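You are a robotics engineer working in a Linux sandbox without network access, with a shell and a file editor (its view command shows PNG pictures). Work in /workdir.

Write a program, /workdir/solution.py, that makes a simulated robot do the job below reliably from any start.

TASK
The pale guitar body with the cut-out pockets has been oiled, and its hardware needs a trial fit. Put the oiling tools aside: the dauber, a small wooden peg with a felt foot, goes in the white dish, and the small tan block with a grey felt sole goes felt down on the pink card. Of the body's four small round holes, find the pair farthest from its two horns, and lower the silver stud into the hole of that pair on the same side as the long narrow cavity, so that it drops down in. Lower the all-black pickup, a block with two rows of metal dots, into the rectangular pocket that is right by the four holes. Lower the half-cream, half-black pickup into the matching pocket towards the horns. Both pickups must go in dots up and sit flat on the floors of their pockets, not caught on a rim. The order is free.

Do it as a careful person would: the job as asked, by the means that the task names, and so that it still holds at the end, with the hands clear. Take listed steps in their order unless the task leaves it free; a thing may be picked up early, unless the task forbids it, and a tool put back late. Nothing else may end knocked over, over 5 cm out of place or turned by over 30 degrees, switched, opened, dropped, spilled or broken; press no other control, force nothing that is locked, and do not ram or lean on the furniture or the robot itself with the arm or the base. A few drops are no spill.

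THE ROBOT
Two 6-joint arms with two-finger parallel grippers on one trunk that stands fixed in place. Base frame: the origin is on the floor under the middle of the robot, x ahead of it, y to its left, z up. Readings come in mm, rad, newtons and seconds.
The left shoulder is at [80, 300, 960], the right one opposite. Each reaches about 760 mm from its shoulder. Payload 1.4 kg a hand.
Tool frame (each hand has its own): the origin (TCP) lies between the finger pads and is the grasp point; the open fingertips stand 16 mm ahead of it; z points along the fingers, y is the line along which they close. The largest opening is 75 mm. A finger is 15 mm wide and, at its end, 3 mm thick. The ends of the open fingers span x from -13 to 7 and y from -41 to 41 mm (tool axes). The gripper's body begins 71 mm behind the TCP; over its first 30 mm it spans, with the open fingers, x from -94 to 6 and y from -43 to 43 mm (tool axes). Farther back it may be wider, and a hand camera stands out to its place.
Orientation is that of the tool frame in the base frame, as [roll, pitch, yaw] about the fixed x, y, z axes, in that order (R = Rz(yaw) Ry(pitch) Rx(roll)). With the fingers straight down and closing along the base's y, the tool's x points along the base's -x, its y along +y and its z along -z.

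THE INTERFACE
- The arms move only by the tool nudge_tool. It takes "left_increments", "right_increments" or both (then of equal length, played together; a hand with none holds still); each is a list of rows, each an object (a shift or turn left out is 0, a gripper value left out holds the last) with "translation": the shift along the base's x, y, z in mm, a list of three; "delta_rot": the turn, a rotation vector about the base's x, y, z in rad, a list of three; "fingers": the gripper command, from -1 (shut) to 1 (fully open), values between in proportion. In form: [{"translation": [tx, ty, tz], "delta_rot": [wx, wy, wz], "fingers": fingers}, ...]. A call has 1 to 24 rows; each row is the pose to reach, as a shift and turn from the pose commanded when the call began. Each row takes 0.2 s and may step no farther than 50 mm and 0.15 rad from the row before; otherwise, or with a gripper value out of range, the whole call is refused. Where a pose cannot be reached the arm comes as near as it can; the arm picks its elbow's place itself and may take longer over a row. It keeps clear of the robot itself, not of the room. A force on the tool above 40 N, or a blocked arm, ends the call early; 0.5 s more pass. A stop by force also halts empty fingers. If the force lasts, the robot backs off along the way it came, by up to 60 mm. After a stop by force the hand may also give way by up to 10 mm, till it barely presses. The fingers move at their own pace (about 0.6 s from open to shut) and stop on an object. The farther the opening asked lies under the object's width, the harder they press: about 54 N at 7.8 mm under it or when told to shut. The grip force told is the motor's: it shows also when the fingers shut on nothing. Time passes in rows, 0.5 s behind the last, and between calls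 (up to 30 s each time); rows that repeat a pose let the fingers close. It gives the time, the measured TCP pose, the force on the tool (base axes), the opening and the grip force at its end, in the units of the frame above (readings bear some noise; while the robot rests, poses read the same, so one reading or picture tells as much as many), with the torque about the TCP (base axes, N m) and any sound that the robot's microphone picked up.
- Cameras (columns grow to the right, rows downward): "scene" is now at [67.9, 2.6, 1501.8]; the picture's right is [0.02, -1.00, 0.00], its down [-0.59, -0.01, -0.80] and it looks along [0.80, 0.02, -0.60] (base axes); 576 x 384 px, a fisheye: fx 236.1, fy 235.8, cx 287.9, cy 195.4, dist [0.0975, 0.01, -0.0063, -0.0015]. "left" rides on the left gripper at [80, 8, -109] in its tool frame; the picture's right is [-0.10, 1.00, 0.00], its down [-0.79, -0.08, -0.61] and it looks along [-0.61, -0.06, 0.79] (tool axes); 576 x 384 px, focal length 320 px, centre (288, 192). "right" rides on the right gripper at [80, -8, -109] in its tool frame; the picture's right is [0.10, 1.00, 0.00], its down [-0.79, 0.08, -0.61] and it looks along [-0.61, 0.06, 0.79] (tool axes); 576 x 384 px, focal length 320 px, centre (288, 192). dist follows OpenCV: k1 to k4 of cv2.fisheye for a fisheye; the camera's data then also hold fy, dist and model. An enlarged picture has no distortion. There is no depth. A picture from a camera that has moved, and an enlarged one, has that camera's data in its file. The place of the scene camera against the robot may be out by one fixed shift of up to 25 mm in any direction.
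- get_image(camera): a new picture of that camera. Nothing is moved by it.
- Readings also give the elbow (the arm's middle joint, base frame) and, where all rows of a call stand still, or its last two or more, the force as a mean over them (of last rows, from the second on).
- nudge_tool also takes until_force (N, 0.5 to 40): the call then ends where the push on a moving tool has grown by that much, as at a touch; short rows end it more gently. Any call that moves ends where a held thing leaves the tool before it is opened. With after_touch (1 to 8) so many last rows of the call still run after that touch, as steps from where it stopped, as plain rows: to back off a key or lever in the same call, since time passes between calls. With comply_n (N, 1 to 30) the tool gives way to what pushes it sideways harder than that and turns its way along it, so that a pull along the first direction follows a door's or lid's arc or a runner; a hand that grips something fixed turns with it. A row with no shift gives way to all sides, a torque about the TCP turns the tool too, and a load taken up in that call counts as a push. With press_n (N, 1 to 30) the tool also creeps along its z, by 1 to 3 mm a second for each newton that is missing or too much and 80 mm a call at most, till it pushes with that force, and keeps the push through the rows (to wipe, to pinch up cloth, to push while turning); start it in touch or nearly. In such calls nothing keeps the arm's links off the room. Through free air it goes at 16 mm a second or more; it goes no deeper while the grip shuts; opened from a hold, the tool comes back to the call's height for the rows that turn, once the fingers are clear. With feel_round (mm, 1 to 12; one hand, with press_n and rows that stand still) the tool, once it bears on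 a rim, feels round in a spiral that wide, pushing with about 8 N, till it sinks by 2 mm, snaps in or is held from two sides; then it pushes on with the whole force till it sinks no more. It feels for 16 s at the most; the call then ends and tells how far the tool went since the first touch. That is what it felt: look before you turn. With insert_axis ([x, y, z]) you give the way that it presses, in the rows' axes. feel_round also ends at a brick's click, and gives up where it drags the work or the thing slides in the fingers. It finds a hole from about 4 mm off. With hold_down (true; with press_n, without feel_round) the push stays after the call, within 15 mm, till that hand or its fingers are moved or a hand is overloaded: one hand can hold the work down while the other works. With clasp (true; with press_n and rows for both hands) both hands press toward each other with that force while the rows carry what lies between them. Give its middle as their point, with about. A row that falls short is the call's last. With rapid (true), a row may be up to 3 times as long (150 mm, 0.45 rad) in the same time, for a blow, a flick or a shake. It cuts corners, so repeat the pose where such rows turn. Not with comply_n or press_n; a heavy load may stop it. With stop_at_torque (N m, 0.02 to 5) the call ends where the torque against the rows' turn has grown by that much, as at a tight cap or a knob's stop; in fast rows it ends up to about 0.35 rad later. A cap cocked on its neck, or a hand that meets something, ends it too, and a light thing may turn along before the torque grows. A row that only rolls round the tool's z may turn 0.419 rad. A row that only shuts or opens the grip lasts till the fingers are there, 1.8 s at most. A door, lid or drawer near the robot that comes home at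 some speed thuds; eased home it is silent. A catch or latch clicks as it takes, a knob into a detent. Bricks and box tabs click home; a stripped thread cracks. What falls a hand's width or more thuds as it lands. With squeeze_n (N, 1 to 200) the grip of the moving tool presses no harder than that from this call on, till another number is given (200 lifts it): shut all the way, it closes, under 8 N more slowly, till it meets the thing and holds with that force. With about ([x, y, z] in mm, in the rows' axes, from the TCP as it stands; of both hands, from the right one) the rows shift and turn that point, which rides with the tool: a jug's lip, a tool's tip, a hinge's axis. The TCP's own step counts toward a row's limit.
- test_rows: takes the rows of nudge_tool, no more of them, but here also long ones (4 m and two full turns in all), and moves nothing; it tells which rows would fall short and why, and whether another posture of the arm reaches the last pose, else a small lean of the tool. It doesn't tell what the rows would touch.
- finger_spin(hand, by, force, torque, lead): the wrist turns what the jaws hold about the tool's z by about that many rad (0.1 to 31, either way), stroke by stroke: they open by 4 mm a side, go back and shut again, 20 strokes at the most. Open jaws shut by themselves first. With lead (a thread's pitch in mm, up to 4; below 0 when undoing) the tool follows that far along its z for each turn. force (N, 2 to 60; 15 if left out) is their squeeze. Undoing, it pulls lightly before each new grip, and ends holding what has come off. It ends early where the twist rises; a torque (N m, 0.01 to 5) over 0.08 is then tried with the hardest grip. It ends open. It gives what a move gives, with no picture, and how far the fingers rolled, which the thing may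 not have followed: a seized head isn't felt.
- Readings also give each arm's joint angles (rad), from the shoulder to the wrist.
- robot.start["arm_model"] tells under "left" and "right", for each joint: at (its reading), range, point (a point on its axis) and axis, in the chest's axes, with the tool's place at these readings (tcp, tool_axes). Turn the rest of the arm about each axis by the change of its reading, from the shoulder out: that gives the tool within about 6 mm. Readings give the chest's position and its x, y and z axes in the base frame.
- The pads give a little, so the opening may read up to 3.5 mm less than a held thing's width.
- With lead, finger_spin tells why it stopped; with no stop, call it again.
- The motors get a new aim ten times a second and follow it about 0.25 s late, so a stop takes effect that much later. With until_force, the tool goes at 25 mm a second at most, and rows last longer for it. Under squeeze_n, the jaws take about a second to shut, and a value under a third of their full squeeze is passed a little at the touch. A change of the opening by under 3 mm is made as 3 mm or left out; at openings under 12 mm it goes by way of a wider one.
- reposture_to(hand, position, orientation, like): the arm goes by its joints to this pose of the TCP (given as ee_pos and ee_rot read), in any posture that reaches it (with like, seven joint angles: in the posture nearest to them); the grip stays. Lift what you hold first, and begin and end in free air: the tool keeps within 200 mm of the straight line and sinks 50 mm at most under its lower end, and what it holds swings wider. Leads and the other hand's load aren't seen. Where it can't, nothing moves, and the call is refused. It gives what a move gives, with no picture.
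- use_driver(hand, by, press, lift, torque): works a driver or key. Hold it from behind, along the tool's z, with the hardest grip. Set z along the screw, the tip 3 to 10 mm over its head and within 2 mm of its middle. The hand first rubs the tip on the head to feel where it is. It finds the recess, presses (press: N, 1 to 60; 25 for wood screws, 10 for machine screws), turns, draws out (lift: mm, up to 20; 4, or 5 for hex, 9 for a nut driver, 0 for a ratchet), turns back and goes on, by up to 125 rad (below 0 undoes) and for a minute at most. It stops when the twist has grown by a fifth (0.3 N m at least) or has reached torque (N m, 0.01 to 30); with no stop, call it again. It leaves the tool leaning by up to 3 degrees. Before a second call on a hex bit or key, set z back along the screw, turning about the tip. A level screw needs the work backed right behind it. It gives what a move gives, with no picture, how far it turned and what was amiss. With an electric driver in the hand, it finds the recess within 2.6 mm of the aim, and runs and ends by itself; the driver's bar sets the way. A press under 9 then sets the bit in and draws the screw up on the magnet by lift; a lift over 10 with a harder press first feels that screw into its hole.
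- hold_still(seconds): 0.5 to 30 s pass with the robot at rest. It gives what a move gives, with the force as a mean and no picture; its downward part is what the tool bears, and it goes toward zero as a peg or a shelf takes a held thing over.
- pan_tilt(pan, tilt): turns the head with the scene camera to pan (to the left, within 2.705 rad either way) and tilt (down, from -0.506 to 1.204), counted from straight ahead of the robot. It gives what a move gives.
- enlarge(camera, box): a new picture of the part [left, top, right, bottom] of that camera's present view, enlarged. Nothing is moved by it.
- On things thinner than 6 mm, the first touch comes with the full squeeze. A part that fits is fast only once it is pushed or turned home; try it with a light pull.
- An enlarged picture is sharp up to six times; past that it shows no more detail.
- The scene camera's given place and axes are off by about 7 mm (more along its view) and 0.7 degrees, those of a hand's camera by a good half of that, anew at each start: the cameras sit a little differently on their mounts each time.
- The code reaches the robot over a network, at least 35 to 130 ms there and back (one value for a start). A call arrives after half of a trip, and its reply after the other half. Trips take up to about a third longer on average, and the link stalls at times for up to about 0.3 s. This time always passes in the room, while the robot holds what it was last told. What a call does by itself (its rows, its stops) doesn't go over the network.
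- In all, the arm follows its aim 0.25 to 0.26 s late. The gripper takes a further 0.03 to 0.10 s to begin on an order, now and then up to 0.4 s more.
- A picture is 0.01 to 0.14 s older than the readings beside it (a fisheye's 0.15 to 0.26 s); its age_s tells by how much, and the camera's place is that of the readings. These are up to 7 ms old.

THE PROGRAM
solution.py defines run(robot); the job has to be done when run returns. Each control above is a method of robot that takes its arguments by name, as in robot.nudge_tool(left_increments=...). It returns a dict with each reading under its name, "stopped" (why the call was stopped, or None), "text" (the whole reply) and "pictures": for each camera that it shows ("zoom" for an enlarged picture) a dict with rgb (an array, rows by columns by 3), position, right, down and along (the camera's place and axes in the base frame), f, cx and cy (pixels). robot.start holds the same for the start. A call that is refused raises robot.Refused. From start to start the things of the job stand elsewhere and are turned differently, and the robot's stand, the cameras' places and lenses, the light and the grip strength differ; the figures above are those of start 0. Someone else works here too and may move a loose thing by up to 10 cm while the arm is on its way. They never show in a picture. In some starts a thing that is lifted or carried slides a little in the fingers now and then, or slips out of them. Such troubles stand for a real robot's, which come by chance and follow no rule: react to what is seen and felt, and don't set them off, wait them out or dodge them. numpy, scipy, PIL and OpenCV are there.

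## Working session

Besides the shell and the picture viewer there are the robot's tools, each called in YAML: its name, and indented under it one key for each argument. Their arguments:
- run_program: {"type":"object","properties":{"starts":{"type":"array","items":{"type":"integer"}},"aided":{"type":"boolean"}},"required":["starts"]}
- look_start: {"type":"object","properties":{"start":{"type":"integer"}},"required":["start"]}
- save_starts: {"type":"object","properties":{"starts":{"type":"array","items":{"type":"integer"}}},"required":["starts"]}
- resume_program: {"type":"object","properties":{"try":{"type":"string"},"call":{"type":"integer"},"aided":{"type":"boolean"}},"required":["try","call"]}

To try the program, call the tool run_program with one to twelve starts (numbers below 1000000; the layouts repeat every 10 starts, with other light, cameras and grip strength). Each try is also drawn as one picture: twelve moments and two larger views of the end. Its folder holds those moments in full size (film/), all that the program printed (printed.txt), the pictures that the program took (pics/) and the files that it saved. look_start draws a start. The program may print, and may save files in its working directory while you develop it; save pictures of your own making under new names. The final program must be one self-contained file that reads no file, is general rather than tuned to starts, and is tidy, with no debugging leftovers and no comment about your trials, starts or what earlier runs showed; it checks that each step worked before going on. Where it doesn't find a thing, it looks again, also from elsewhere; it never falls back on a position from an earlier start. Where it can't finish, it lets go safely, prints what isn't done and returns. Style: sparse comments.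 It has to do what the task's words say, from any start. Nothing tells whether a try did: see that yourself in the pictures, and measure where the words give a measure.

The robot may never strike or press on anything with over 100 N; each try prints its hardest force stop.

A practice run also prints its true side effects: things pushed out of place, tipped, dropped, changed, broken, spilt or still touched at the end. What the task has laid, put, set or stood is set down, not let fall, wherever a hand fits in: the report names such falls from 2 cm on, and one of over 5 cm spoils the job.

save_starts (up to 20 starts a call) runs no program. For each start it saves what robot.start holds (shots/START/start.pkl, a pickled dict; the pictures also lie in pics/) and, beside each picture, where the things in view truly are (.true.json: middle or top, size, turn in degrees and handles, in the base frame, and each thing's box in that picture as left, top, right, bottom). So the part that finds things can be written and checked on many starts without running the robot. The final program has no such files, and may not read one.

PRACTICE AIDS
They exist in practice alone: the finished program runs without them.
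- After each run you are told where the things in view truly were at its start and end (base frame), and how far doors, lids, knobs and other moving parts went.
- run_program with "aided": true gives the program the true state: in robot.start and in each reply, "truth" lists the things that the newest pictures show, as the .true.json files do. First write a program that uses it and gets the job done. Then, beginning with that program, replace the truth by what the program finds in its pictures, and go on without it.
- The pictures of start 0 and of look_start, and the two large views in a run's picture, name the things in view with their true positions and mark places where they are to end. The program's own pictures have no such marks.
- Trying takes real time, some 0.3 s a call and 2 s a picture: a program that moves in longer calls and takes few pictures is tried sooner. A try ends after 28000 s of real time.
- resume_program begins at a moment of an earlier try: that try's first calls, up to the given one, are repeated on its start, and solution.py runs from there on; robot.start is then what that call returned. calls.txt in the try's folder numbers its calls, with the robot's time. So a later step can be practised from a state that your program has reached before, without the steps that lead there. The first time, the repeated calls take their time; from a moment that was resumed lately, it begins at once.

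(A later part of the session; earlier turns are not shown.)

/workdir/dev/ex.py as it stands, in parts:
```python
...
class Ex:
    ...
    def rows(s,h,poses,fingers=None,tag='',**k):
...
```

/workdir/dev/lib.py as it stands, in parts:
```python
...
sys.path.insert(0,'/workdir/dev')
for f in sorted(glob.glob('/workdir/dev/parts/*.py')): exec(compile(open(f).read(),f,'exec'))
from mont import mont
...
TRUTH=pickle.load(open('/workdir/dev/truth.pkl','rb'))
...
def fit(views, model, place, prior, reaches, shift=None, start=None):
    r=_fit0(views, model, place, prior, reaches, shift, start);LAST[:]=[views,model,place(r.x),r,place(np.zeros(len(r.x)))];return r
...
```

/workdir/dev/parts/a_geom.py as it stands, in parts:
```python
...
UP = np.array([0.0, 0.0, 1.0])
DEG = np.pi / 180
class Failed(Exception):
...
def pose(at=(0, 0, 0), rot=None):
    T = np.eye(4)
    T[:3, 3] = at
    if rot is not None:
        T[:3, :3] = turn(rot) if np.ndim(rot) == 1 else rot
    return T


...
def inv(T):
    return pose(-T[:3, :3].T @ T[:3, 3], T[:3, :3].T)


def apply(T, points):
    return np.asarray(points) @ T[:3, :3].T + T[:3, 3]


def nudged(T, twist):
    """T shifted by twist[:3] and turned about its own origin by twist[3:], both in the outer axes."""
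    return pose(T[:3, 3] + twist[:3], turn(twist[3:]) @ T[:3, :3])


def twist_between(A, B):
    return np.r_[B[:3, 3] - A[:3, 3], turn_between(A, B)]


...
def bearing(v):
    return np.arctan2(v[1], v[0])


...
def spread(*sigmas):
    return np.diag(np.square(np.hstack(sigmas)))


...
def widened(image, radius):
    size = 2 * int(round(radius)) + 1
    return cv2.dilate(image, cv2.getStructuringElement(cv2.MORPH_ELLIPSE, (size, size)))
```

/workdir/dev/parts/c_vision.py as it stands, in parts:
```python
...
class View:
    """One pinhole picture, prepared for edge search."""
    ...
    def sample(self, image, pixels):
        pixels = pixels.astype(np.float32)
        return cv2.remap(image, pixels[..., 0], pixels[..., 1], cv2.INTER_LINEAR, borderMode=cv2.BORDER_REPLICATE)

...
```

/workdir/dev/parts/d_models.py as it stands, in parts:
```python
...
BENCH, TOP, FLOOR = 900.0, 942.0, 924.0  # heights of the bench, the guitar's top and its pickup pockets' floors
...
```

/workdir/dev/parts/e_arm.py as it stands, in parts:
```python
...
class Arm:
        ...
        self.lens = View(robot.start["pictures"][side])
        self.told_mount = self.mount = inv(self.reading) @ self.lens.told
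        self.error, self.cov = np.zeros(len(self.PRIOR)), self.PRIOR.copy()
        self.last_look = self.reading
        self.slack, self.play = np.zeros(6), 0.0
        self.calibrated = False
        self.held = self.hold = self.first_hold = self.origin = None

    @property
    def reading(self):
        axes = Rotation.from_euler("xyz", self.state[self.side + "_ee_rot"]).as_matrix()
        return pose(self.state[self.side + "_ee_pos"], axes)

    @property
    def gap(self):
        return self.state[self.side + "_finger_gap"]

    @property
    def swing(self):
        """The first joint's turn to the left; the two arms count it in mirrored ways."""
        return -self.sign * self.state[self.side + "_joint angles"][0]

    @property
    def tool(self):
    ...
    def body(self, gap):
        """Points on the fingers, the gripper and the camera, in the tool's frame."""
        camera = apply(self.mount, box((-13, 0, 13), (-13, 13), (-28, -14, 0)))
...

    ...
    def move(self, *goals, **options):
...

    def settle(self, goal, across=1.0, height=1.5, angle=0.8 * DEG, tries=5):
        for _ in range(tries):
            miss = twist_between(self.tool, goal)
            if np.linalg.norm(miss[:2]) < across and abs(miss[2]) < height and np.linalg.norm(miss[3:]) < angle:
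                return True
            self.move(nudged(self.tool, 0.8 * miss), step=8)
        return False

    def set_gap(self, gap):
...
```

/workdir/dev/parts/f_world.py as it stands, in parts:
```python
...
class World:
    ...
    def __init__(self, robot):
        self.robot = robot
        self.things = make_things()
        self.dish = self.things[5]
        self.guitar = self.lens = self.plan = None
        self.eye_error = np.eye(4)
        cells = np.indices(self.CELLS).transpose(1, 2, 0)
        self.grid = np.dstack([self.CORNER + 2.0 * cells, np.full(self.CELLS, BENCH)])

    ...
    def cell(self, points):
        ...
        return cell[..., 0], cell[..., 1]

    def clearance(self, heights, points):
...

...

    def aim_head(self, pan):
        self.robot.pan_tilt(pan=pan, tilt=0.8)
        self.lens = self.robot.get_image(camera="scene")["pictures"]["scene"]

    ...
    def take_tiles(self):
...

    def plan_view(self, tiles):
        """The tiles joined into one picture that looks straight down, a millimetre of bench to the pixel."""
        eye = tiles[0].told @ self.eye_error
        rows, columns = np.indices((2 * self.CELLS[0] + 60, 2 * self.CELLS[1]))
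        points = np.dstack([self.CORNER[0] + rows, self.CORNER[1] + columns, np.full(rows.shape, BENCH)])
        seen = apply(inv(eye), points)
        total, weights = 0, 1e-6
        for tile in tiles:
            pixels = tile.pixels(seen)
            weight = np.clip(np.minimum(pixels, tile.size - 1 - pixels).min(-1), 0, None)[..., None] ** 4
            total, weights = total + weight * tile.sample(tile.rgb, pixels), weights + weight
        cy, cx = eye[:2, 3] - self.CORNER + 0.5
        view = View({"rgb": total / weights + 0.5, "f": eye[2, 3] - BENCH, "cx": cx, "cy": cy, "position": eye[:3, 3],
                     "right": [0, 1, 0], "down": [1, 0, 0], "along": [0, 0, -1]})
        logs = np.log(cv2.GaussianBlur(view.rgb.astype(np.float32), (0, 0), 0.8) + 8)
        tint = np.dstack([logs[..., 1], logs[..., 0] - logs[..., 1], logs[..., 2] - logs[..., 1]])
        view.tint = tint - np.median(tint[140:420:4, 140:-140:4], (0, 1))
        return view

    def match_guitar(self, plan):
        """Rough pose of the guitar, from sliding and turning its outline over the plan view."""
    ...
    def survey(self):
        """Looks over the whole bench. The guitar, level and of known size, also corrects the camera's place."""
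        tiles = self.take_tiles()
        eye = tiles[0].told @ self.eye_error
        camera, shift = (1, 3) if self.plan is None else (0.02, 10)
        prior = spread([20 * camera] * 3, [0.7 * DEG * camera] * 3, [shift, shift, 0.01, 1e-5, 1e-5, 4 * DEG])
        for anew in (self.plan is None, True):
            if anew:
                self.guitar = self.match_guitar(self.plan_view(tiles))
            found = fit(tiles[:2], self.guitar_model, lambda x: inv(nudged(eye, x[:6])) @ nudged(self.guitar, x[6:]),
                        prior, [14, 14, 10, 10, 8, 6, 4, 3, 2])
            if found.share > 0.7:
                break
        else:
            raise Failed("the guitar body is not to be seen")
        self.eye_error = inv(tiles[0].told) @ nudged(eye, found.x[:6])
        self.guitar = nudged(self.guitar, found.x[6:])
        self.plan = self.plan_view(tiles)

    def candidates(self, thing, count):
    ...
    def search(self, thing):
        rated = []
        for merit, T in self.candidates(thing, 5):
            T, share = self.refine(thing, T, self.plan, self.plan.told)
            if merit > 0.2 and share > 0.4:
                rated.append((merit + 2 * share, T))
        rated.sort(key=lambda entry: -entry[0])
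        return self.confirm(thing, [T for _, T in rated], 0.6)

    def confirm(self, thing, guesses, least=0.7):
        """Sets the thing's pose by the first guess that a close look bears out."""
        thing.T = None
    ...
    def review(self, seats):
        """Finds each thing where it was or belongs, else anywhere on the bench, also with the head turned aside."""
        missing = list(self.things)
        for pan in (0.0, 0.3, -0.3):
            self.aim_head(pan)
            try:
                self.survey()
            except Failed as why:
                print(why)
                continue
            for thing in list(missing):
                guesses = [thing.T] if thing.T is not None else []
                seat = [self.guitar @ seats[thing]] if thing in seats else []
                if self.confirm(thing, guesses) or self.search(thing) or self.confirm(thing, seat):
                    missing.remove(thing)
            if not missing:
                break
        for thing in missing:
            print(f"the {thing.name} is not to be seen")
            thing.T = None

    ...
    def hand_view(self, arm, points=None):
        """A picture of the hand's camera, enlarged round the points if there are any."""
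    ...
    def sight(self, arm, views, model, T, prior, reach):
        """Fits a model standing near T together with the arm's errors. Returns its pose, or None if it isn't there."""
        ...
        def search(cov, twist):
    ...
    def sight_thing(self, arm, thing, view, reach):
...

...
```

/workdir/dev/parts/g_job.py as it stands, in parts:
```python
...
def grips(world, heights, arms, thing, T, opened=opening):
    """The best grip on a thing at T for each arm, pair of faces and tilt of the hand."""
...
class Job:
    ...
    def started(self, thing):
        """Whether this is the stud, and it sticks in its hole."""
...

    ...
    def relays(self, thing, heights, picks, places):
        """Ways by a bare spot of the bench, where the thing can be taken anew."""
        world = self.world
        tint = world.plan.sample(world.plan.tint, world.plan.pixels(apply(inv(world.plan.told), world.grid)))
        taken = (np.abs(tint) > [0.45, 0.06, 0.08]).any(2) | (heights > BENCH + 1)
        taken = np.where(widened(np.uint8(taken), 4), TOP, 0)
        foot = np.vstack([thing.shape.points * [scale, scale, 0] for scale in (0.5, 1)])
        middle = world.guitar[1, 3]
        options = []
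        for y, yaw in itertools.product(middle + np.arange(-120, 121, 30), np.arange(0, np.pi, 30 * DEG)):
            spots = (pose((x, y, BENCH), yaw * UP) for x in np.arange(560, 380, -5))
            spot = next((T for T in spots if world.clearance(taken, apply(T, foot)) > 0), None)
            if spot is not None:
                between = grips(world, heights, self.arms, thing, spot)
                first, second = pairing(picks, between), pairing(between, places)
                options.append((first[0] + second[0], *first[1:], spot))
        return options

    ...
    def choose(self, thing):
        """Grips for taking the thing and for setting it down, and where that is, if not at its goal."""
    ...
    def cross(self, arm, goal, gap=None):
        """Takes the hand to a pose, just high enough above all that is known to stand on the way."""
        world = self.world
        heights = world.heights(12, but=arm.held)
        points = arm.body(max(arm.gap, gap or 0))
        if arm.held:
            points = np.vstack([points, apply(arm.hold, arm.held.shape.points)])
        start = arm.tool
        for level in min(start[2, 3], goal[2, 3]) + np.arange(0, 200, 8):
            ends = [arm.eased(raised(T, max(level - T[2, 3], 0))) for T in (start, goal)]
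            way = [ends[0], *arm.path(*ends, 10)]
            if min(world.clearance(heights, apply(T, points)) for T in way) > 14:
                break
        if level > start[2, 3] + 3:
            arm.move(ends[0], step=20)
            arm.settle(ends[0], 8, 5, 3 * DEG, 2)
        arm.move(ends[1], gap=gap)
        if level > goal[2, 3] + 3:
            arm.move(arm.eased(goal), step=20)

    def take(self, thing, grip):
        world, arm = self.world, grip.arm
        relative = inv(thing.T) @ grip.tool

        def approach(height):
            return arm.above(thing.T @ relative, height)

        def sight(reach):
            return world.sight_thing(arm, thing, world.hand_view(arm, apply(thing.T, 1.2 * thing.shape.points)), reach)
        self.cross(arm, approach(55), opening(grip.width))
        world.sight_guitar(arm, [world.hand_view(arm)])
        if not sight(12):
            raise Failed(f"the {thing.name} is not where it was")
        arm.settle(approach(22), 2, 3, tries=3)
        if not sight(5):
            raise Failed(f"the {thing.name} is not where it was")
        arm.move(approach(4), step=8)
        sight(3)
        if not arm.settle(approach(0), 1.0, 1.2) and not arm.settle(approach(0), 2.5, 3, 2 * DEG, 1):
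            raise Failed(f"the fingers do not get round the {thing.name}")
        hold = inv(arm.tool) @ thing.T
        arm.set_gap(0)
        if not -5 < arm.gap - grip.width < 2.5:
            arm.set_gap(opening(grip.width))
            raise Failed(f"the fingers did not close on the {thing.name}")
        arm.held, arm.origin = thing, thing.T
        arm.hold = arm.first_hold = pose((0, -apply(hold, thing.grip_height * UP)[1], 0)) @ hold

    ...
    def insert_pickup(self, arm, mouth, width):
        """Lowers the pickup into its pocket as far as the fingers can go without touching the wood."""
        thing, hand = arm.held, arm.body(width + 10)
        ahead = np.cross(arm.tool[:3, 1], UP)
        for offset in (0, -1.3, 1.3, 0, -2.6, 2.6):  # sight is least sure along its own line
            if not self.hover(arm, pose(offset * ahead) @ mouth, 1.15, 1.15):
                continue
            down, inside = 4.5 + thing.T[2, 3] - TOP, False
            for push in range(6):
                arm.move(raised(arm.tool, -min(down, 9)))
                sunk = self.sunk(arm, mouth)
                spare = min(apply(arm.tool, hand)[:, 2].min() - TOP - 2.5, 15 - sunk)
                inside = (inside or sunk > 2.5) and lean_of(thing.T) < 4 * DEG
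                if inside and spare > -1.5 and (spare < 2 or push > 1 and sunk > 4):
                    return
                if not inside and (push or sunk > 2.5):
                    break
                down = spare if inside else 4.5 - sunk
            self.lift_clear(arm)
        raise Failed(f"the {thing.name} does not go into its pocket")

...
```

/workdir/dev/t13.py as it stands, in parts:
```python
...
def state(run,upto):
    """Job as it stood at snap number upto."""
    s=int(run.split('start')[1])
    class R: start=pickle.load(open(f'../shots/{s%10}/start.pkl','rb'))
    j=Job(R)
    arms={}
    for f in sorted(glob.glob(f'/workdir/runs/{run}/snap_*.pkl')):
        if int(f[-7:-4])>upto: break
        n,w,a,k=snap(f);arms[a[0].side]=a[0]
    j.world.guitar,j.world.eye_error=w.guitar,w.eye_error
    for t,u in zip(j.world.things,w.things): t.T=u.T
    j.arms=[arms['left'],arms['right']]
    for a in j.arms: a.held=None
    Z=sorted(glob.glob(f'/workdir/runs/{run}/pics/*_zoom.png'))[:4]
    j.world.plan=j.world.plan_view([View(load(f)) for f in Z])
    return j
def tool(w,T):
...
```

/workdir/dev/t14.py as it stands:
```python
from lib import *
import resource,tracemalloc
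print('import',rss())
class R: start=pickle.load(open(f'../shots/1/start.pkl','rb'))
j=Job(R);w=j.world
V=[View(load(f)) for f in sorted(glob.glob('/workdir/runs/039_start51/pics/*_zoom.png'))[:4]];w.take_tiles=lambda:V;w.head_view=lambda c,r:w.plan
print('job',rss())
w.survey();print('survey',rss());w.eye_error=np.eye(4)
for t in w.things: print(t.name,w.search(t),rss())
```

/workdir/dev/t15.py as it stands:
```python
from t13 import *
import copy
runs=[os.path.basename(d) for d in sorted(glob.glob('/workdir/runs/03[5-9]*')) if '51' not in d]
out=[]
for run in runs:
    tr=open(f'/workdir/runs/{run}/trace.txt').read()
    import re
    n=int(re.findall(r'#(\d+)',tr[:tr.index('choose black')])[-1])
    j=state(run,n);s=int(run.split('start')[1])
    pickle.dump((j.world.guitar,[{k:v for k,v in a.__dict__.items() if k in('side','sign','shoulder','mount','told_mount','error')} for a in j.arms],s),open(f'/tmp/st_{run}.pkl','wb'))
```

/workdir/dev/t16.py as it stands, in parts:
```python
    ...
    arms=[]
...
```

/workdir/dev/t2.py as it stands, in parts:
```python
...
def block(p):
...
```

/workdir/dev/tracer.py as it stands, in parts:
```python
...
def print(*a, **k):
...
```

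```bash
cd /workdir/dev; sed -i "s/    import re/    import re\n    if 'choose black' not in tr: continue/" t15.py; python3 t15.py; python3 t16.py 4
```

```text
037_start30 L14 0.47@55 L22 0.53@55 Lfree 0.47@55 R 0.57@55 R22 0.63@55 wrist -0.1 -0.8
037_start31 L14 0.43@55 L22 0.49@55 Lfree 0.43@55 R 0.62@55 R22 0.67@55 wrist -1.1 0.9
037_start32 L14 0.51@52 L22 0.56@52 Lfree 0.60@55 R 0.62@55 R22 0.68@55 wrist 1.2 0.1
037_start33 L14 0.58@55 L22 0.63@55 Lfree 0.58@55 R 0.52@55 R22 0.58@55 wrist 0.5 -1.2
037_start34 L14 0.38@55 L22 0.45@55 Lfree 0.38@55 R 0.67@55 R22 0.72@55 wrist -0.8 0.9
037_start35 L14 0.18@55 L22 0.27@55 Lfree 0.18@55 R 0.62@55 R22 0.67@55 wrist -1.4 0.4
038_start36 L14 0.50@55 L22 0.56@55 Lfree 0.50@55 R 0.69@55 R22 0.74@55 wrist 1.4 2.6
038_start37 L14 0.42@55 L22 0.49@55 Lfree 0.42@55 R 0.41@55 R22 0.48@55 wrist -1.7 -3.6
038_start38 L14 0.59@55 L22 0.64@55 Lfree 0.59@55 R 0.60@55 R22 0.65@55 wrist 3.7 0.5
038_start39 L14 0.48@55 L22 0.54@55 Lfree 0.48@55 R 0.65@55 R22 0.71@55 wrist -0.7 0.3
038_start42 L14 0.59@55 L22 0.64@55 Lfree 0.59@55 R 0.63@55 R22 0.69@55 wrist 2.9 0.2
038_start45 L14   -     L22   -     Lfree 0.21@55 R 0.62@55 R22 0.67@55 wrist -3.6 1.3
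039_start40 L14 0.46@55 L22 0.52@55 Lfree 0.46@55 R 0.57@55 R22 0.62@55 wrist 0.0 -1.3
039_start41 L14 0.41@55 L22 0.48@55 Lfree 0.41@55 R 0.62@55 R22 0.68@55 wrist -2.7 2.1
039_start43 L14 0.56@55 L22 0.61@55 Lfree 0.56@55 R 0.52@55 R22 0.58@55 wrist 2.2 -2.3
039_start44 L14 0.23@52 L22 0.32@52 Lfree 0.37@55 R 0.65@55 R22 0.70@55 wrist -2.8 1.6
039_start46 L14 0.49@55 L22 0.55@55 Lfree 0.49@55 R 0.68@55 R22 0.73@55 wrist 1.0 2.0
039_start47 L14 0.42@55 L22 0.48@55 Lfree 0.42@55 R 0.42@55 R22 0.49@55 wrist -1.8 -3.7
039_start48 L14 0.49@52 L22 0.54@52 Lfree 0.58@55 R 0.61@55 R22 0.67@55 wrist 3.9 0.8
039_start49 L14 0.49@55 L22 0.55@55 Lfree 0.49@55 R 0.65@55 R22 0.70@55 wrist -0.7 0.4
039_start50 L14 0.47@55 L22 0.53@55 Lfree 0.47@55 R 0.58@55 R22 0.64@55 wrist 0.0 -1.3
039_start53 L14 0.56@55 L22 0.62@55 Lfree 0.56@55 R 0.52@55 R22 0.58@55 wrist 2.2 -2.3
039_start54 L14 0.35@55 L22 0.42@55 Lfree 0.35@55 R 0.66@55 R22 0.71@55 wrist -2.9 1.8
```

```bash
cd /workdir; grep -B14 -A10 "choose cream.*no arm" runs/039_start46/trace.txt | grep -E "cream|black" | cut -c1-170; echo; grep -B12 -m1 "take the fingers do not" runs/039_start41/trace.txt | cut -c1-190; echo;  grep -B11 -m1 "take the fingers do not" runs/039_start43/trace.txt | cut -c1-190; echo; grep -B9 -A14 -m1 "held thing left" runs/039_start53/trace.txt | cut -c1-190
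```

```text
inspect cream and black pickup #104 share 0.94 hits 234 moved(cam) [ 0.  0. -0.] [ 0. -0. -0.] [ -5.9 -96.7 -16.5] yaw 0.4 lean 0.7
inspect black pickup #105 share 0.69 hits 192 moved(cam) [ 0.2  0.2 -0.2] [ 0.  -0.1 -0.1] [ -5.8   2.2 -17.9] yaw 1.0 lean 0.9
inspect black pickup #106 share 0.69 hits 202 moved(cam) [-0.7  0.2 -0.2] [ 0.  -0.3 -0.3] [ -5.7   2.  -18. ] yaw 0.9 lean 0.0
inspect black pickup #111 share 0.80 hits 215 moved(cam) [-0.8  0.1 -0.1] [ 0.  -0.4 -0.4] [ -5.7   2.  -18. ] yaw 1.0 lean 0.0
choose cream and black pickup no arm can bring the cream and black pickup to its place
PRINT no arm can bring the cream and black pickup to its place
inspect cream and black pickup #115 share 0.94 hits 236 moved(cam) [-0. -0. -0.] [-0.  0.  0.] [ -5.9 -96.8 -16.5] yaw 0.4 lean 0.7
inspect black pickup #116 share 0.61 hits 146 moved(cam) [ 8.7 -7.4  7.1] [ 0.  -0.2 -0.2] [  4.5   2.3 -18. ] yaw 1.3 lean 0.0
inspect black pickup #117 share 0.71 hits 209 moved(cam) [-0.7  0.2 -0.2] [ 0.  -0.2 -0.2] [ -5.7   2.  -18. ] yaw 0.8 lean 0.0

  thing dauber #12 share 0.84 hits 185 moved(cam) [0.3 0.2 0.3] [ 0. -0. -0.] [  -6.7 -105.5  -31. ] yaw -0.5 lean 0.0 True 
    send r 4 t 61.2 miss [-0.8 -0.1 -5.6] gap 35.0 F [3.9, 0.8, 1.7] room 0.50 [ -20.  -109.2   50.4] head 14.8 tilt 29.3 roll 0.2  
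    send r 4 t 62.5 miss [ 0.7  0.6 -1.7] gap 35.0 F [10.1, 2.1, 4.2] room 0.52 [ -17.5 -108.    47.8] head 14.8 tilt 29.9 roll -0.0  
  thing dauber #13 share 0.90 hits 187 moved(cam) [0.5 1.3 0.1] [ 0. -0. -0.] [  -6.4 -105.   -31. ] yaw -0.5 lean 0.0 True 
    send r 4 t 64.1 miss [-0.3 -0.4  2.3] gap 35.0 F [-2.0, -0.8, -0.3] room 0.55 [ -12.4 -106.9   33.6] head 14.8 tilt 30.2 roll -0.2  
  thing dauber #14 share 0.91 hits 189 moved(cam) [ 0.1 -0.7 -0.7] [0. 0. 0.] [  -6.9 -105.1  -31. ] yaw -0.5 lean 0.0 True 
    send r 4 t 65.7 miss [-0.2 -0.1 -0.2] gap 35.0 F [-2.1, 0.1, 1.1] room 0.57 [ -12.2 -105.    28.5] head 15.1 tilt 30.0 roll 0.2  
    send r 4 t 67.1 miss [ 0.1 -0.5 -2. ] gap 35.0 F [0.3, -0.2, 0.8] room 0.57 [ -11.8 -105.6   25.6] head 14.8 tilt 29.7 roll 0.1  
    send r 4 t 68.5 miss [ 1.6 -1.1 -0.1] gap 35.0 F [11.0, 4.3, 4.6] room 0.57 [ -10.  -107.2   26.8] head 14.4 tilt 30.2 roll -0.1  
    send r 4 t 70.0 miss [-2.   0.7 -1.1] gap 35.0 F [5.7, 1.7, 1.7] room 0.58 [ -12.6 -108.4   26.2] head 14.7 tilt 29.7 roll -0.1  
    send r 4 t 71.3 miss [1.7 0.5 6.3] gap 35.0 F [-2.3, -1.2, -1.0] room 0.56 [  -9.9 -106.2   33.4] head 14.8 tilt 30.7 roll 0.0  
    send r 4 t 72.7 miss [-0.1  0.4 -1.7] gap 35.0 F [-1.4, -0.7, -0.4] room 0.58 [ -11.3 -105.9   26.8] head 14.8 tilt 30.2 roll 0.1  
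take the fingers do not get round the dauber

    send l 4 t 431.5 miss [-0.3 -0.3 -5.6] gap 30.4 F [-4.7, 2.4, -0.9] room 0.53 [-60.4  91.7  57.1] head -23.9 tilt 37.2 roll -0.0  
    send l 4 t 433.1 miss [-1.2 -0.6 -0.9] gap 30.4 F [0.0, -0.7, 2.0] room 0.54 [-60.3  90.2  54.5] head -24.2 tilt 37.3 roll -0.1  
  thing stud #125 share 0.98 hits 170 moved(cam) [-0.7  0.3 -0.4] [-0.  -0.  -0.1] [-46.8  84.6 -11.1] yaw 25.1 lean 0.3 True 
    send l 4 t 435.2 miss [-0.2  0.3  2.9] gap 30.4 F [0.2, 0.2, 1.3] room 0.58 [-53.4  87.8  39.8] head -23.9 tilt 37.9 roll -0.1  
  thing stud #126 share 0.98 hits 177 moved(cam) [ 0.6 -0.   0.1] [-0.  -0.  -0.1] [-46.6  84.8 -11.1] yaw 25.1 lean 0.3 True 
    send l 4 t 437.8 miss [ 0.3  0.5 -0.1] gap 30.4 F [-1.0, 0.1, 1.8] room 0.59 [-52.   87.2  34.2] head -23.9 tilt 37.8 roll 0.2  
    send l 4 t 439.5 miss [ 1.2  0.1 -1.6] gap 30.4 F [-7.0, 3.1, -2.3] room 0.58 [-51.5  85.3  31.6] head -24.4 tilt 37.6 roll -0.1  
    send l 4 t 441.1 miss [ 0.7 -0.1  2.5] gap 30.4 F [1.4, -0.6, 1.0] room 0.56 [-50.9  86.6  35.1] head -24.1 tilt 37.5 roll -0.1  
    send l 4 t 442.8 miss [ 0.5  0.5 -2.5] gap 30.4 F [6.5, -2.8, 1.2] room 0.57 [-51.   87.6  30.9] head -23.8 tilt 37.2 roll 0.0  
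    send l 4 t 444.4 miss [-1.4  0.6 -3. ] gap 30.4 F [-7.7, 2.4, -4.1] room 0.59 [-53.   87.9  29.6] head -24.3 tilt 37.2 roll -0.3  
    send l 4 t 446.0 miss [-1.  -3.   3.9] gap 30.4 F [-9.6, 5.9, -4.6] room 0.57 [-51.8  86.9  36.1] head -23.7 tilt 37.8 roll -0.2  
take the fingers do not get round the stud

  thing cream and black pickup #53 share 0.99 hits 539 moved(cam) [ 0.8  1.  -0.4] [ 0.2 -0.1  0. ] [-110.5 -210.7  -42. ] yaw -0.7 lean 0.0 True 
    send r 4 t 206.4 miss [-0.   0.4  0.4] gap 51.8 F [-1.1, -1.0, 1.5] room 0.99 [-129.5 -210.6   10.8] head -0.6 tilt 47.9 roll -0.2  
    send r 4 t 208.2 miss [ 0.7 -2.1  0.5] gap 51.8 F [-1.3, -0.1, 0.6] room 0.99 [-126.8 -210.5    5.2] head -0.7 tilt 47.8 roll 0.2  
  thing cream and black pickup #54 share 0.99 hits 691 moved(cam) [0.2 0.4 0.2] [0.2 0.2 0.1] [-110.2 -210.6  -42. ] yaw -0.6 lean 0.0 True 
    send r 4 t 210.8 miss [ 0.5 -0.2  0.2] gap 51.8 F [0.0, 0.2, 2.2] room 0.99 [-117.6 -210.7  -14.6] head -0.5 tilt 47.4 roll -0.0  
  thing cream and black pickup #55 share 0.97 hits 463 moved(cam) [ 0.1 -0.4  0.3] [0.1 0.1 0. ] [-110.1 -210.5  -42. ] yaw -0.5 lean 0.0 True 
    send r 4 t 213.1 miss [-0.5 -0.3 -0.9] gap 51.8 F [-0.8, 1.2, 0.8] room 0.98 [-117.  -210.9  -18.9] head -0.5 tilt 47.4 roll -0.1  
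    send r 2 t 215.1 miss [0.  0.1 0. ] gap 33.4 F [-0.1, 0.3, 2.0] room 0.98 [-117.  -210.8  -18.9] head -0.5 tilt 47.4 roll 0.0  
take ok
    send r 4 t 217.6 miss [-0.6 -0.9  1.8] gap 0.0 F [0.7, 0.1, 0.2] room 1.14 [-117.6 -211.7   39. ] head -0.4 tilt 47.6 roll 0.1 stopped in row 4 (right hand): the held thing left the tool
put the right arm was stopped: stopped in row 4 (right hand): the held thing left the tool; the commanded pose is now the measured one
PRINT the right arm was stopped: stopped in row 4 (right hand): the held thing left the tool; the commanded pose is now the measured one
PRINT the cream and black pickup slipped out of the fingers
    send r 4 t 221.1 miss [-0.4  3.5 -6.3] gap 0.0 F [-4.5, -2.1, -3.5] room 1.22 [-139.6 -210.1   82.7] head -0.6 tilt 46.8 roll -0.1  
    send r 21 t 226.3 miss [-1.3 -3.1  4. ] gap 0.0 F [0.7, 1.6, 0.0] room 0.93 [-334.  -556.3  170.2] head -51.0 tilt 39.3 roll -1.1  
survey #56 share 1.00 hits 1413 moved(cam) [0. 0. 0.] [-0.  0.  0.] [627.9  -3.9 942. ] 
inspect dauber #57 share 0.95 hits 105 moved(cam) [-0.  0. -0.] [-0.  0. -0.] [  15.3 -327.3  -38.5] yaw -22.3 lean 0.0
inspect felt block #58 share 0.97 hits 176 moved(cam) [-0. -0.  0.] [0. 0. 0.] [-123.9  375.4  -40. ] yaw 107.3 lean 0.0
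inspect cream and black pickup #59 share 0.96 hits 299 moved(cam) [-0.  -0.2  0.2] [0.  0.1 0.1] [-120. -215.  -42.] yaw -1.2 lean 0.0
inspect black pickup #60 share 0.88 hits 227 moved(cam) [-0. -0.  0.] [-0. -0. -0.] [-16.8 411.5 -42. ] yaw 4.9 lean 0.0
inspect stud #61 share 0.85 hits 67 moved(cam) [ 0. -0.  0.] [-0.  0. -0.] [ -21.2 -193.2  -42. ] yaw -0.8 lean 0.0
inspect white dish #62 share 0.91 hits 181 moved(cam) [ 0. -0.  0.] [-0. -0.  0.] [  13.  -325.6  -42.1] yaw -0.8 lean 0.0
inspect pink card #63 share 1.00 hits 239 moved(cam) [-0. -0.  0.] [-0. -0. -0.] [-123.9  376.6  -42. ] yaw 106.9 lean 0.0
choose cream and black pickup ('right', '0.5 0.5', '[-126.2 -214.9  -18.9] head -1.2 tilt 47.5 roll 0.0', '[-10.4 -97.2  17.1] head 0.4 tilt 47.5 roll 0.0', False)
```

```bash
cd /workdir; grep -B19 -A12 "choose cream.*no arm" runs/039_start46/trace.txt | sed -E 's/moved\(cam\) \[[^]]*\] \[[^]]*\]//' | cut -c1-150;  grep -h "^inspect" runs/03[89]*/trace.txt | sed -E 's/#[0-9]+ share ([0-9.]+).*\] \[[^]]*\] (\[[^]]*\]) yaw.*/| \1 \2/' | python3 -c "
import sys,collections,numpy as np
D=collections.defaultdict(list)
for l in sys.stdin:
    n,r=l.split('|');r=r.replace('[',' ').replace(']',' ').split();D[n,float(r[3])>-30].append(float(r[0]))
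for k,v in sorted(D.items()): print(k,len(v),np.percentile(v,[0,2,5,10,25,50]).round(2))"
```

```text
    send r 2 t 338.5 miss [1.2 0.4 1.1] gap 45.2 F [5.2, 2.1, 0.8] room 0.53 [-10.2   2.   19.7] head 0.8 tilt 42.5 roll -0.4  
    send r 4 t 340.1 miss [3.6 2.5 7.7] gap 45.2 F [-1.2, -0.3, -4.1] room 0.48 [-15.6   1.8  52.1] head 0.8 tilt 43.9 roll 0.2  
  guitar True #99 share 0.99 hits 621  tool [-15.6   1.4  52.6] head 0.7 tilt 43.9 roll 0.1
seated black pickup #100 share 0.99 hits 621  [ -5.5   2.4 -17.9] yaw 0.9 lean 0.9
put ok
    send r 4 t 342.8 miss [1.1 1.3 6.1] gap 45.2 F [7.3, 1.9, 2.3] room 0.32 [-35.2   2.4 108.5] head 0.4 tilt 44.7 roll 0.3  
    send r 24 t 348.8 miss [ 0.7 -3.6  6.6] gap 45.2 F [6.9, -3.2, 5.9] room 0.82 [-213.7 -392.4  147.2] head -36.5 tilt 35.8 roll -1.3  
    send r 8 t 351.1 miss [-0.4  1.7  0.9] gap 45.2 F [2.3, -0.9, 0.3] room 0.89 [-323.6 -442.7  158.7] head -48.7 tilt 32.7 roll -1.2  
survey #101 share 1.00 hits 1347  [ 655.3 -108.1  942. ] 
inspect dauber #102 share 0.93 hits 97  [  17.7 -277.   -38.5] yaw -17.2 lean 0.0
inspect felt block #103 share 0.97 hits 167  [ 22.5 455.4 -40. ] yaw 87.0 lean 0.0
inspect cream and black pickup #104 share 0.94 hits 234  [ -5.9 -96.7 -16.5] yaw 0.4 lean 0.7
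inspect black pickup #105 share 0.69 hits 192  [ -5.8   2.2 -17.9] yaw 1.0 lean 0.9
inspect black pickup #106 share 0.69 hits 202  [ -5.7   2.  -18. ] yaw 0.9 lean 0.0
inspect stud #107 share 0.87 hits 66  [ -21.8 -193.1  -42. ] yaw -1.0 lean 0.0
inspect white dish #108 share 0.90 hits 172  [  13.5 -276.3  -42.1] yaw -1.0 lean 0.0
inspect pink card #109 share 1.00 hits 223  [ 20.1 456.4 -42. ] yaw 87.5 lean 0.0
survey #110 share 1.00 hits 1359  [655.2 -98.8 942. ] 
inspect black pickup #111 share 0.80 hits 215  [ -5.7   2.  -18. ] yaw 1.0 lean 0.0
choose cream and black pickup no arm can bring the cream and black pickup to its place
PRINT no arm can bring the cream and black pickup to its place
survey #112 share 1.00 hits 1347  [ 655.3 -108.   942. ] 
inspect dauber #113 share 0.96 hits 99  [  17.7 -277.1  -38.5] yaw -17.2 lean 0.0
inspect felt block #114 share 0.95 hits 164  [ 22.5 455.3 -40. ] yaw 87.0 lean 0.0
inspect cream and black pickup #115 share 0.94 hits 236  [ -5.9 -96.8 -16.5] yaw 0.4 lean 0.7
inspect black pickup #116 share 0.61 hits 146  [  4.5   2.3 -18. ] yaw 1.3 lean 0.0
inspect black pickup #117 share 0.71 hits 209  [ -5.7   2.  -18. ] yaw 0.8 lean 0.0
inspect stud #118 share 0.87 hits 66  [ -21.9 -193.1  -42. ] yaw -1.0 lean 0.0
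inspect white dish #119 share 0.88 hits 168  [  13.4 -276.3  -42.1] yaw -1.0 lean 0.0
inspect pink card #120 share 1.00 hits 223  [ 20.1 456.4 -42. ] yaw 87.5 lean 0.0
choose stud ('right', '0.1 0.1', '[ -27.7 -193.    -4.6] head -1.2 tilt 42.5 roll -0.0', '[-52.3  81.9  37.3] head 25.7 tilt 42.5 roll 0.0', False)
    send r 22 t 387.2 miss [-0.2  3.2  1.8] gap 31.2 F [-5.2, -0.3, -0.9] room 0.95 [ -50.2 -192.    52.2] head -1.2 tilt 42.6 roll -0.3  
('inspect black pickup ', False) 108 [0.61 0.73 0.73 0.81 0.84 0.86]
('inspect black pickup ', True) 53 [0.61 0.66 0.68 0.71 0.76 0.81]
('inspect cream and black pickup ', False) 65 [0.01 0.01 0.95 0.95 0.96 0.97]
('inspect cream and black pickup ', True) 99 [0.12 0.18 0.75 0.87 0.92 0.94]
('inspect dauber ', False) 156 [0.73 0.75 0.77 0.81 0.91 0.95]
('inspect felt block ', False) 116 [0.75 0.78 0.82 0.88 0.93 0.96]
('inspect felt block ', True) 42 [0.02 0.07 0.89 0.91 0.94 0.96]
('inspect pink card ', False) 155 [0.87 1.   1.   1.   1.   1.  ]
('inspect stud ', False) 129 [0.16 0.3  0.5  0.67 0.8  0.83]
('inspect stud ', True) 38 [0.25 0.66 0.8  0.82 0.86 0.9 ]
('inspect white dish ', False) 155 [0.86 0.87 0.88 0.88 0.9  0.91]
```

```bash
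cd /workdir; python3 - <<'E'
def edit(p,*pairs):
    p='dev/parts/'+p;s=open(p).read()
    for a,b in pairs:
        assert s.count(a)==1,(p,a,s.count(a))
        s=s.replace(a,b)
    open(p,'w').write(s)
edit('e_arm.py',('''        for _ in range(tries):
            miss = twist_between(self.tool, goal)
            if np.linalg.norm(miss[:2]) < across and abs(miss[2]) < height and np.linalg.norm(miss[3:]) < angle:
                return True
            self.move(nudged(self.tool, 0.8 * miss), step=8)
        return False
''','''        for left in range(tries, -1, -1):
            miss = twist_between(self.tool, goal)
            there = np.linalg.norm(miss[:2]) < across and abs(miss[2]) < height and np.linalg.norm(miss[3:]) < angle
            if there or not left:
                return there
            self.move(nudged(self.tool, 0.8 * miss), step=8)
'''))
edit('f_world.py',
('''        self.guitar = self.lens = self.plan = None
        self.eye_error = np.eye(4)
''','''        self.guitar = self.lens = self.plan = None
        self.pan, self.eye_errors = 0.0, {}
'''),
('''    def aim_head(self, pan):
        self.robot.pan_tilt(pan=pan, tilt=0.8)
''','''    @property
    def eye_error(self):
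        return self.eye_errors.get(self.pan, np.eye(4))

    def aim_head(self, pan):
        self.pan = pan
        self.robot.pan_tilt(pan=pan, tilt=0.8)
'''),
('''        rows, columns = np.indices((2 * self.CELLS[0] + 60, 2 * self.CELLS[1]))
        points = np.dstack([self.CORNER[0] + rows, self.CORNER[1] + columns, np.full(rows.shape, BENCH)])
        seen = apply(inv(eye), points)
        total, weights = 0, 1e-6
        for tile in tiles:
            pixels = tile.pixels(seen)
            weight = np.clip(np.minimum(pixels, tile.size - 1 - pixels).min(-1), 0, None)[..., None] ** 4
            total, weights = total + weight * tile.sample(tile.rgb, pixels), weights + weight
        cy, cx = eye[:2, 3] - self.CORNER + 0.5
        view = View({"rgb": total / weights + 0.5, "f": eye[2, 3] - BENCH, "cx": cx, "cy": cy, "position": eye[:3, 3],
                     "right": [0, 1, 0], "down": [1, 0, 0], "along": [0, 0, -1]})
''','''        strips = []
        for first in range(0, 2 * self.CELLS[0] + 60, 60):
            x, y = np.mgrid[first:first + 60, :2 * self.CELLS[1]] + self.CORNER[:, None, None]
            seen = apply(inv(eye), np.dstack([x, y, np.full(x.shape, BENCH)]))
            total, weights = 0, 1e-6
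            for tile in tiles:
                pixels = tile.pixels(seen)
                weight = np.clip(np.minimum(pixels, tile.size - 1 - pixels).min(-1), 0, None)[..., None] ** 4
                total, weights = total + weight * tile.sample(tile.rgb, pixels), weights + weight
            strips.append(np.uint8(total / weights + 0.5))
        cy, cx = eye[:2, 3] - self.CORNER + 0.5
        view = View({"rgb": np.vstack(strips), "f": eye[2, 3] - BENCH, "cx": cx, "cy": cy, "position": eye[:3, 3],
                     "right": [0, 1, 0], "down": [1, 0, 0], "along": [0, 0, -1]})
'''),
('''        """Looks over the whole bench. The guitar, level and of known size, also corrects the camera's place."""
        tiles = self.take_tiles()
        eye = tiles[0].told @ self.eye_error
        camera, shift = (1, 3) if self.plan is None else (0.02, 10)
        prior = spread([20 * camera] * 3, [0.7 * DEG * camera] * 3, [shift, shift, 0.01, 1e-5, 1e-5, 4 * DEG])
        for anew in (self.plan is None, True):
            if anew:
                self.guitar = self.match_guitar(self.plan_view(tiles))
            found = fit(tiles[:2], self.guitar_model, lambda x: inv(nudged(eye, x[:6])) @ nudged(self.guitar, x[6:]),
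                        prior, [14, 14, 10, 10, 8, 6, 4, 3, 2])
            if found.share > 0.7:
                break
        else:
            raise Failed("the guitar body is not to be seen")
        self.eye_error = inv(tiles[0].told) @ nudged(eye, found.x[:6])
        self.guitar = nudged(self.guitar, found.x[6:])
        self.plan = self.plan_view(tiles)
''','''        """Looks over the whole bench. At each new pan the guitar, level and of known size, corrects the camera."""
        tiles = self.take_tiles()
        eye, before = tiles[0].told @ self.eye_error, self.guitar
        for anew in (before is None, True):
            guess = self.match_guitar(self.plan_view(tiles)) if anew else before
            camera, shift = (0.02, 10) if self.pan in self.eye_errors else (1, 3 if anew else 0.1)
            prior = spread([20 * camera] * 3, [0.7 * DEG * camera] * 3,
                           [shift, shift, 0.01], [1e-5, 1e-5, min(shift, 4) * DEG])
            found = fit(tiles[:2], self.guitar_model, lambda x: inv(nudged(eye, x[:6])) @ nudged(guess, x[6:]),
                        prior, [14, 14, 10, 10, 8, 6, 4, 3, 2])
            if found.share > 0.7:
                break
        else:
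            raise Failed("the guitar body is not to be seen")
        self.eye_errors[self.pan] = inv(tiles[0].told) @ nudged(eye, found.x[:6])
        self.guitar = nudged(guess, found.x[6:])
        self.plan = self.plan_view(tiles)
        for thing in self.things:
            if thing.T is not None and thing.T[2, 3] > BENCH + 8:  # it rides on the guitar
                thing.T = self.guitar @ inv(before) @ thing.T
'''),
('''        return self.confirm(thing, [T for _, T in rated], 0.6)

    def confirm(self, thing, guesses, least=0.7):
''','''        return self.confirm(thing, [T for _, T in rated], 0.6)

    def confirm(self, thing, guesses, least):
'''),
('''        """Finds each thing where it was or belongs, else anywhere on the bench, also with the head turned aside."""
        missing = list(self.things)
''','''        """Finds each thing where it was or belongs, else anywhere on the bench, also with the head turned aside."""
        missing = list(self.things)
'''),
('''                guesses = [thing.T] if thing.T is not None else []
                seat = [self.guitar @ seats[thing]] if thing in seats else []
                if self.confirm(thing, guesses) or self.search(thing) or self.confirm(thing, seat):
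                    missing.remove(thing)
''','''                known = [thing.T] if thing.T is not None else []
                seat = [self.guitar @ seats[thing]] if thing in seats else []
                sunk = known and seat and np.linalg.norm((known[0] - seat[0])[:3, 3]) < 8  # its outline lies in shadow
                if self.confirm(thing, known, 0.55 if sunk else 0.7) or self.confirm(thing, seat, 0.65) \\
                        or self.search(thing):
                    missing.remove(thing)
'''))
edit('g_job.py',
('''        """Ways by a bare spot of the bench, where the thing can be taken anew."""
''','''        """Ways by a bare spot of the bench or of the guitar's top, where the thing can be taken anew."""
'''),
('''        taken = np.where(widened(np.uint8(taken), 4), TOP, 0)
        foot = np.vstack([thing.shape.points * [scale, scale, 0] for scale in (0.5, 1)])
        middle = world.guitar[1, 3]
        options = []
        for y, yaw in itertools.product(middle + np.arange(-120, 121, 30), np.arange(0, np.pi, 30 * DEG)):
            spots = (pose((x, y, BENCH), yaw * UP) for x in np.arange(560, 380, -5))
            spot = next((T for T in spots if world.clearance(taken, apply(T, foot)) > 0), None)
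''','''        supports = [(BENCH, widened(np.uint8(taken), 4), np.arange(560, 380, -5))]
        if thing.period:  # broad enough to bridge the holes
            supports.append((TOP, heights != TOP, np.arange(440, 620, 5)))
        foot = np.vstack([thing.shape.points * [scale, scale, 0] for scale in (0.5, 1)])
        ys = world.guitar[1, 3] + np.arange(-130, 131, 20)
        options = []
        for (level, taken, xs), y, yaw in itertools.product(supports, ys, np.arange(0, 180, 20) * DEG):
            spots = (pose((x, y, level), yaw * UP) for x in xs)
            spot = next((T for T in spots if not taken[world.cell(apply(T, foot))].any()), None)
'''),
("for T in way) > 14:","for T in way) > 30:"),
('''        def sight(reach):
            return world.sight_thing(arm, thing, world.hand_view(arm, apply(thing.T, 1.2 * thing.shape.points)), reach)
''','''        def sight(reach):
            return world.sight_thing(arm, thing, world.hand_view(arm, apply(thing.T, 1.2 * thing.shape.points)), reach)

        def lost():
            if not self.started(thing):
                thing.T = None
            return Failed(f"the {thing.name} is not where it was")
'''),
('''        if not sight(12):
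            raise Failed(f"the {thing.name} is not where it was")
''','''        if not sight(12):
            raise lost()
'''),
('''        if not sight(5):
            raise Failed(f"the {thing.name} is not where it was")
''','''        if not sight(5):
            raise lost()
'''),
("if not arm.settle(approach(0), 1.0, 1.2) and not arm.settle(approach(0), 2.5, 3, 2 * DEG, 1):",
 "if not arm.settle(approach(0), 1.0, 1.2, tries=4) and not arm.settle(approach(0), 2.2, 2.2, 1.5 * DEG, 4):"),
('''        thing, hand = arm.held, arm.body(width + 10)
''','''        thing, hand = arm.held, arm.body(width + 10)
        heights = self.world.heights(10, but=thing)
'''),
("spare = min(apply(arm.tool, hand)[:, 2].min() - TOP - 2.5, 15 - sunk)","spare = min(self.world.clearance(heights, apply(arm.tool, hand)) - 2.5, 15 - sunk)"),
)
E
cd dev; sed -i 's/w.guitar,w.eye_error=d\[.guitar.\],d\[.eye_error.\]/w.guitar,w.eye_errors[0.0]=d["guitar"],d["eye_error"]/' lib.py; sed -i 's/j.world.guitar,j.world.eye_error=w.guitar,w.eye_error/j.world.guitar,j.world.eye_errors=w.guitar,w.eye_errors/' t13.py; sed -i 's/w.eye_error=np.eye(4)/w.eye_errors={}/' t6.py t14.py; python3 t14.py | head -4; python3 t13.py 039_start44 67 | tail -7
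```

```text
import (84, 85)
job (137, 137)
survey (207, 207)
dauber True (207, 207)
59 2.603985071182251
1.11 [500.   129.92 942.  ] 20.0 [-135.  130.   25.] head 19 tilt 32.5
1.32 [500.   129.92 942.  ] 40.0 [-134.  129.   24.] head 39 tilt 35.0
1.37 [570.   109.92 942.  ] 20.0 [-66. 109.  23.] head 19 tilt 45.0
1.45 [575.    89.92 942.  ] 20.0 [-61.  89.  23.] head 19 tilt 47.5
1.47 [590.    49.92 942.  ] 0.0 [-47.  51.  23.] head -1 tilt 47.5
[(-50, 605), (49, 590), (69, 585), (89, 580), (109, 570), (129, 510)]
```

```bash
cd /workdir/dev; sed -i 's/supports.append((TOP, heights != TOP, np.arange(440, 620, 5)))/supports.append((TOP, widened(np.uint8(heights != TOP), 2), np.arange(440, 620, 5)))/' parts/g_job.py; cat > t17.py <<'E'
from t13 import *
import re
rng=np.random.default_rng(int(sys.argv[1]))
for run in sys.argv[2:]:
    tr=open(f'/workdir/runs/{run}/trace.txt').read()
    n=int(re.findall(r'#(\d+)',tr[:tr.index('choose black')])[-1])
    j=state(run,n);w=j.world;th=j.black;s=int(run.split('start')[1])%10
    off=w.guitar[:3,3]-np.r_[TRUTH[s]['guitar body']['centre'][:2],942];gx,gy=TRUTH[s]['guitar body']['centre'][:2]
    T0=th.T
    for k in range(7):
        th.T=T0 if k==0 else pose(np.array([gx+rng.uniform(-110,70),gy+rng.uniform(265,410),900])+off,rng.uniform(0,np.pi)*UP)
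        if k and np.linalg.norm((th.T-j.block.T)[:2,3])<100: continue
        line='%s %s yaw %3.0f:'%(run[-2:],(th.T[:2,3]-off[:2]).round(),bearing(th.T[:,0])/DEG%180)
        for hop in range(3):
            try: pick,place,spot=j.choose(th)
            except Failed as e:
                line+=' FAIL picks %d'%len(grips(w,w.heights(2,but=th),j.arms,th,th.T));break
            line+=' %s%d[%.1f %.1f]t%.0f'%(pick.arm.side[0],pick.width,pick.cost,place.cost,np.arccos(-pick.tool[2,2])/DEG)
            if spot is None: break
            th.T=spot;line+=' ->%s@%.0f'%((inv(w.guitar)@spot)[:3,3].round().astype(int),bearing(spot[:,0])/DEG)
        print(line,flush=True)
E
(python3 t17.py 1 039_start40 039_start41 039_start43 039_start44 > /tmp/a.txt &  python3 t17.py 2 039_start46 039_start47 039_start48 038_start45 > /tmp/b.txt; wait); cat /tmp/a.txt /tmp/b.txt
```

```text
40 [564. 268.] yaw 112: l34[0.5 0.3]t38 ->[-122  131    0]@20 r34[0.3 0.3]t50
40 [601. 347.] yaw  26: l34[0.1 0.3]t32 ->[-122  131    0]@20 r34[0.3 0.3]t50
40 [680. 254.] yaw  76: l66[0.7 0.7]t48 ->[-127  131    0]@40 r34[0.2 0.3]t50
40 [658. 268.] yaw  99: l66[0.6 0.7]t43 ->[-127  131    0]@40 r34[0.2 0.3]t50
40 [514. 318.] yaw  97: l66[0.5 0.6]t30 ->[-127  131    0]@40 r34[0.2 0.3]t50
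40 [568. 323.] yaw  55: l34[0.4 0.3]t32 ->[-122  131    0]@20 r34[0.3 0.3]t50
40 [591. 228.] yaw  73: l66[0.5 0.6]t30 ->[-127  131    0]@40 r34[0.2 0.3]t50
41 [568. 329.] yaw 148: l34[0.2 0.3]t30 ->[-127  131    0]@20 r34[0.1 0.2]t38
41 [496. 247.] yaw 135: l34[0.2 0.3]t30 ->[-127  131    0]@20 r34[0.1 0.2]t38
41 [509. 279.] yaw 177: l34[0.0 0.3]t30 ->[-127  131    0]@20 r34[0.1 0.2]t38
41 [632. 314.] yaw  97: l66[0.6 0.6]t40 ->[-42  70   0]@40 r34[0.0 0.2]t38
41 [509. 232.] yaw 175: l34[0.0 0.3]t30 ->[-127  131    0]@20 r34[0.1 0.2]t38
41 [552. 226.] yaw 112: l34[0.5 0.3]t38 ->[-127  131    0]@20 r34[0.1 0.2]t38
41 [599. 298.] yaw 165: l34[0.0 0.3]t32 ->[-127  131    0]@20 r34[0.1 0.2]t38
43 [598. 405.] yaw   6: l34[0.4 0.6]t55
43 [616. 297.] yaw 151: l34[0.1 0.0]t32 ->[-103  131    0]@160 l34[0.4 0.6]t55
43 [601. 333.] yaw 136: l34[0.7 0.6]t55
43 [651. 287.] yaw 144: l34[0.2 0.1]t43 ->[-103  131    0]@160 l34[0.4 0.6]t55
44 [592. 261.] yaw   5: l34[0.0 0.2]t32 ->[-125  132    0]@20 r34[0.4 0.5]t52
44 [543. 271.] yaw 154: l34[0.1 0.2]t30 ->[-125  132    0]@20 r34[0.4 0.5]t52
44 [664. 386.] yaw  85: FAIL picks 0
44 [558. 260.] yaw 116: l34[0.8 0.3]t40 ->[-125  132    0]@20 r34[0.4 0.5]t52
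44 [639. 380.] yaw  51: l34[0.6 0.5]t52 ->[-125  132    0]@20 r34[0.4 0.5]t52
44 [682. 281.] yaw  87: l66[0.7 0.8]t50 ->[-36  51   0]@40 r34[0.3 0.5]t52
46 [684. 231.] yaw  71: l66[0.7 0.7]t48 ->[-128  132    0]@40 r34[0.1 0.1]t43
46 [556. 202.] yaw 147: l34[0.1 0.1]t35 ->[-113  132    0]@0 r34[0.2 0.1]t43
46 [526. 246.] yaw 131: l34[0.2 0.1]t35 ->[-113  132    0]@0 r34[0.2 0.1]t43
46 [543. 167.] yaw  49: l34[0.5 0.1]t38 ->[-113  132    0]@0 r34[0.2 0.1]t43
46 [627. 241.] yaw  27: l34[0.2 0.2]t40 ->[-113  132    0]@0 r34[0.2 0.1]t43
46 [587. 256.] yaw  76: l66[0.5 0.5]t30 ->[-128  132    0]@40 r34[0.1 0.1]t43
47 [609. 244.] yaw  13: l34[0.7 0.9]t55
47 [529. 236.] yaw  62: l34[0.6 0.3]t32 ->[-125  133    0]@20 r34[0.2 0.2]t43
47 [551. 338.] yaw 140: l34[0.9 0.9]t55
47 [516. 343.] yaw  85: l66[0.5 0.6]t35 ->[-46  91   0]@40 r34[0.1 0.2]t43
47 [584. 225.] yaw  19: l34[0.1 0.3]t32 ->[-125  133    0]@20 r34[0.2 0.2]t43
47 [495. 337.] yaw 122: l34[0.5 0.3]t30 ->[-125  133    0]@20 r34[0.2 0.2]t43
47 [612. 302.] yaw  73: l66[0.6 0.6]t35 ->[-46  91   0]@40 r34[0.1 0.2]t43
48 [556. 352.] yaw 121: l34[0.7 0.3]t48
48 [552. 345.] yaw 155: l34[0.3 0.3]t48
48 [538. 388.] yaw 110: l66[0.5 0.6]t32 ->[-37  51   0]@40 r34[0.1 0.2]t45
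48 [608. 331.] yaw 125: l34[0.6 0.3]t48
48 [541. 389.] yaw 150: l34[0.4 0.3]t48
45 [469. 316.] yaw  37: l34[0.1 0.3]t30 ->[-125  131    0]@20 r34[0.1 0.1]t40
45 [528. 350.] yaw 107: l66[0.5 0.6]t35 ->[-55 111   0]@40 r34[0.1 0.1]t40
45 [597. 268.] yaw  35: l34[0.2 0.4]t40 ->[-125  131    0]@20 r34[0.1 0.1]t40
45 [490. 235.] yaw 109: l34[0.5 0.3]t30 ->[-125  131    0]@20 r34[0.1 0.1]t40
45 [479. 212.] yaw 150: l34[0.0 0.3]t30 ->[-125  131    0]@20 r34[0.1 0.1]t40
45 [477. 274.] yaw  88: l66[0.5 0.6]t35 ->[-55 111   0]@40 r34[0.1 0.1]t40
45 [571. 282.] yaw 169: l34[0.0 0.3]t30 ->[-125  131    0]@20 r34[0.1 0.1]t40
```

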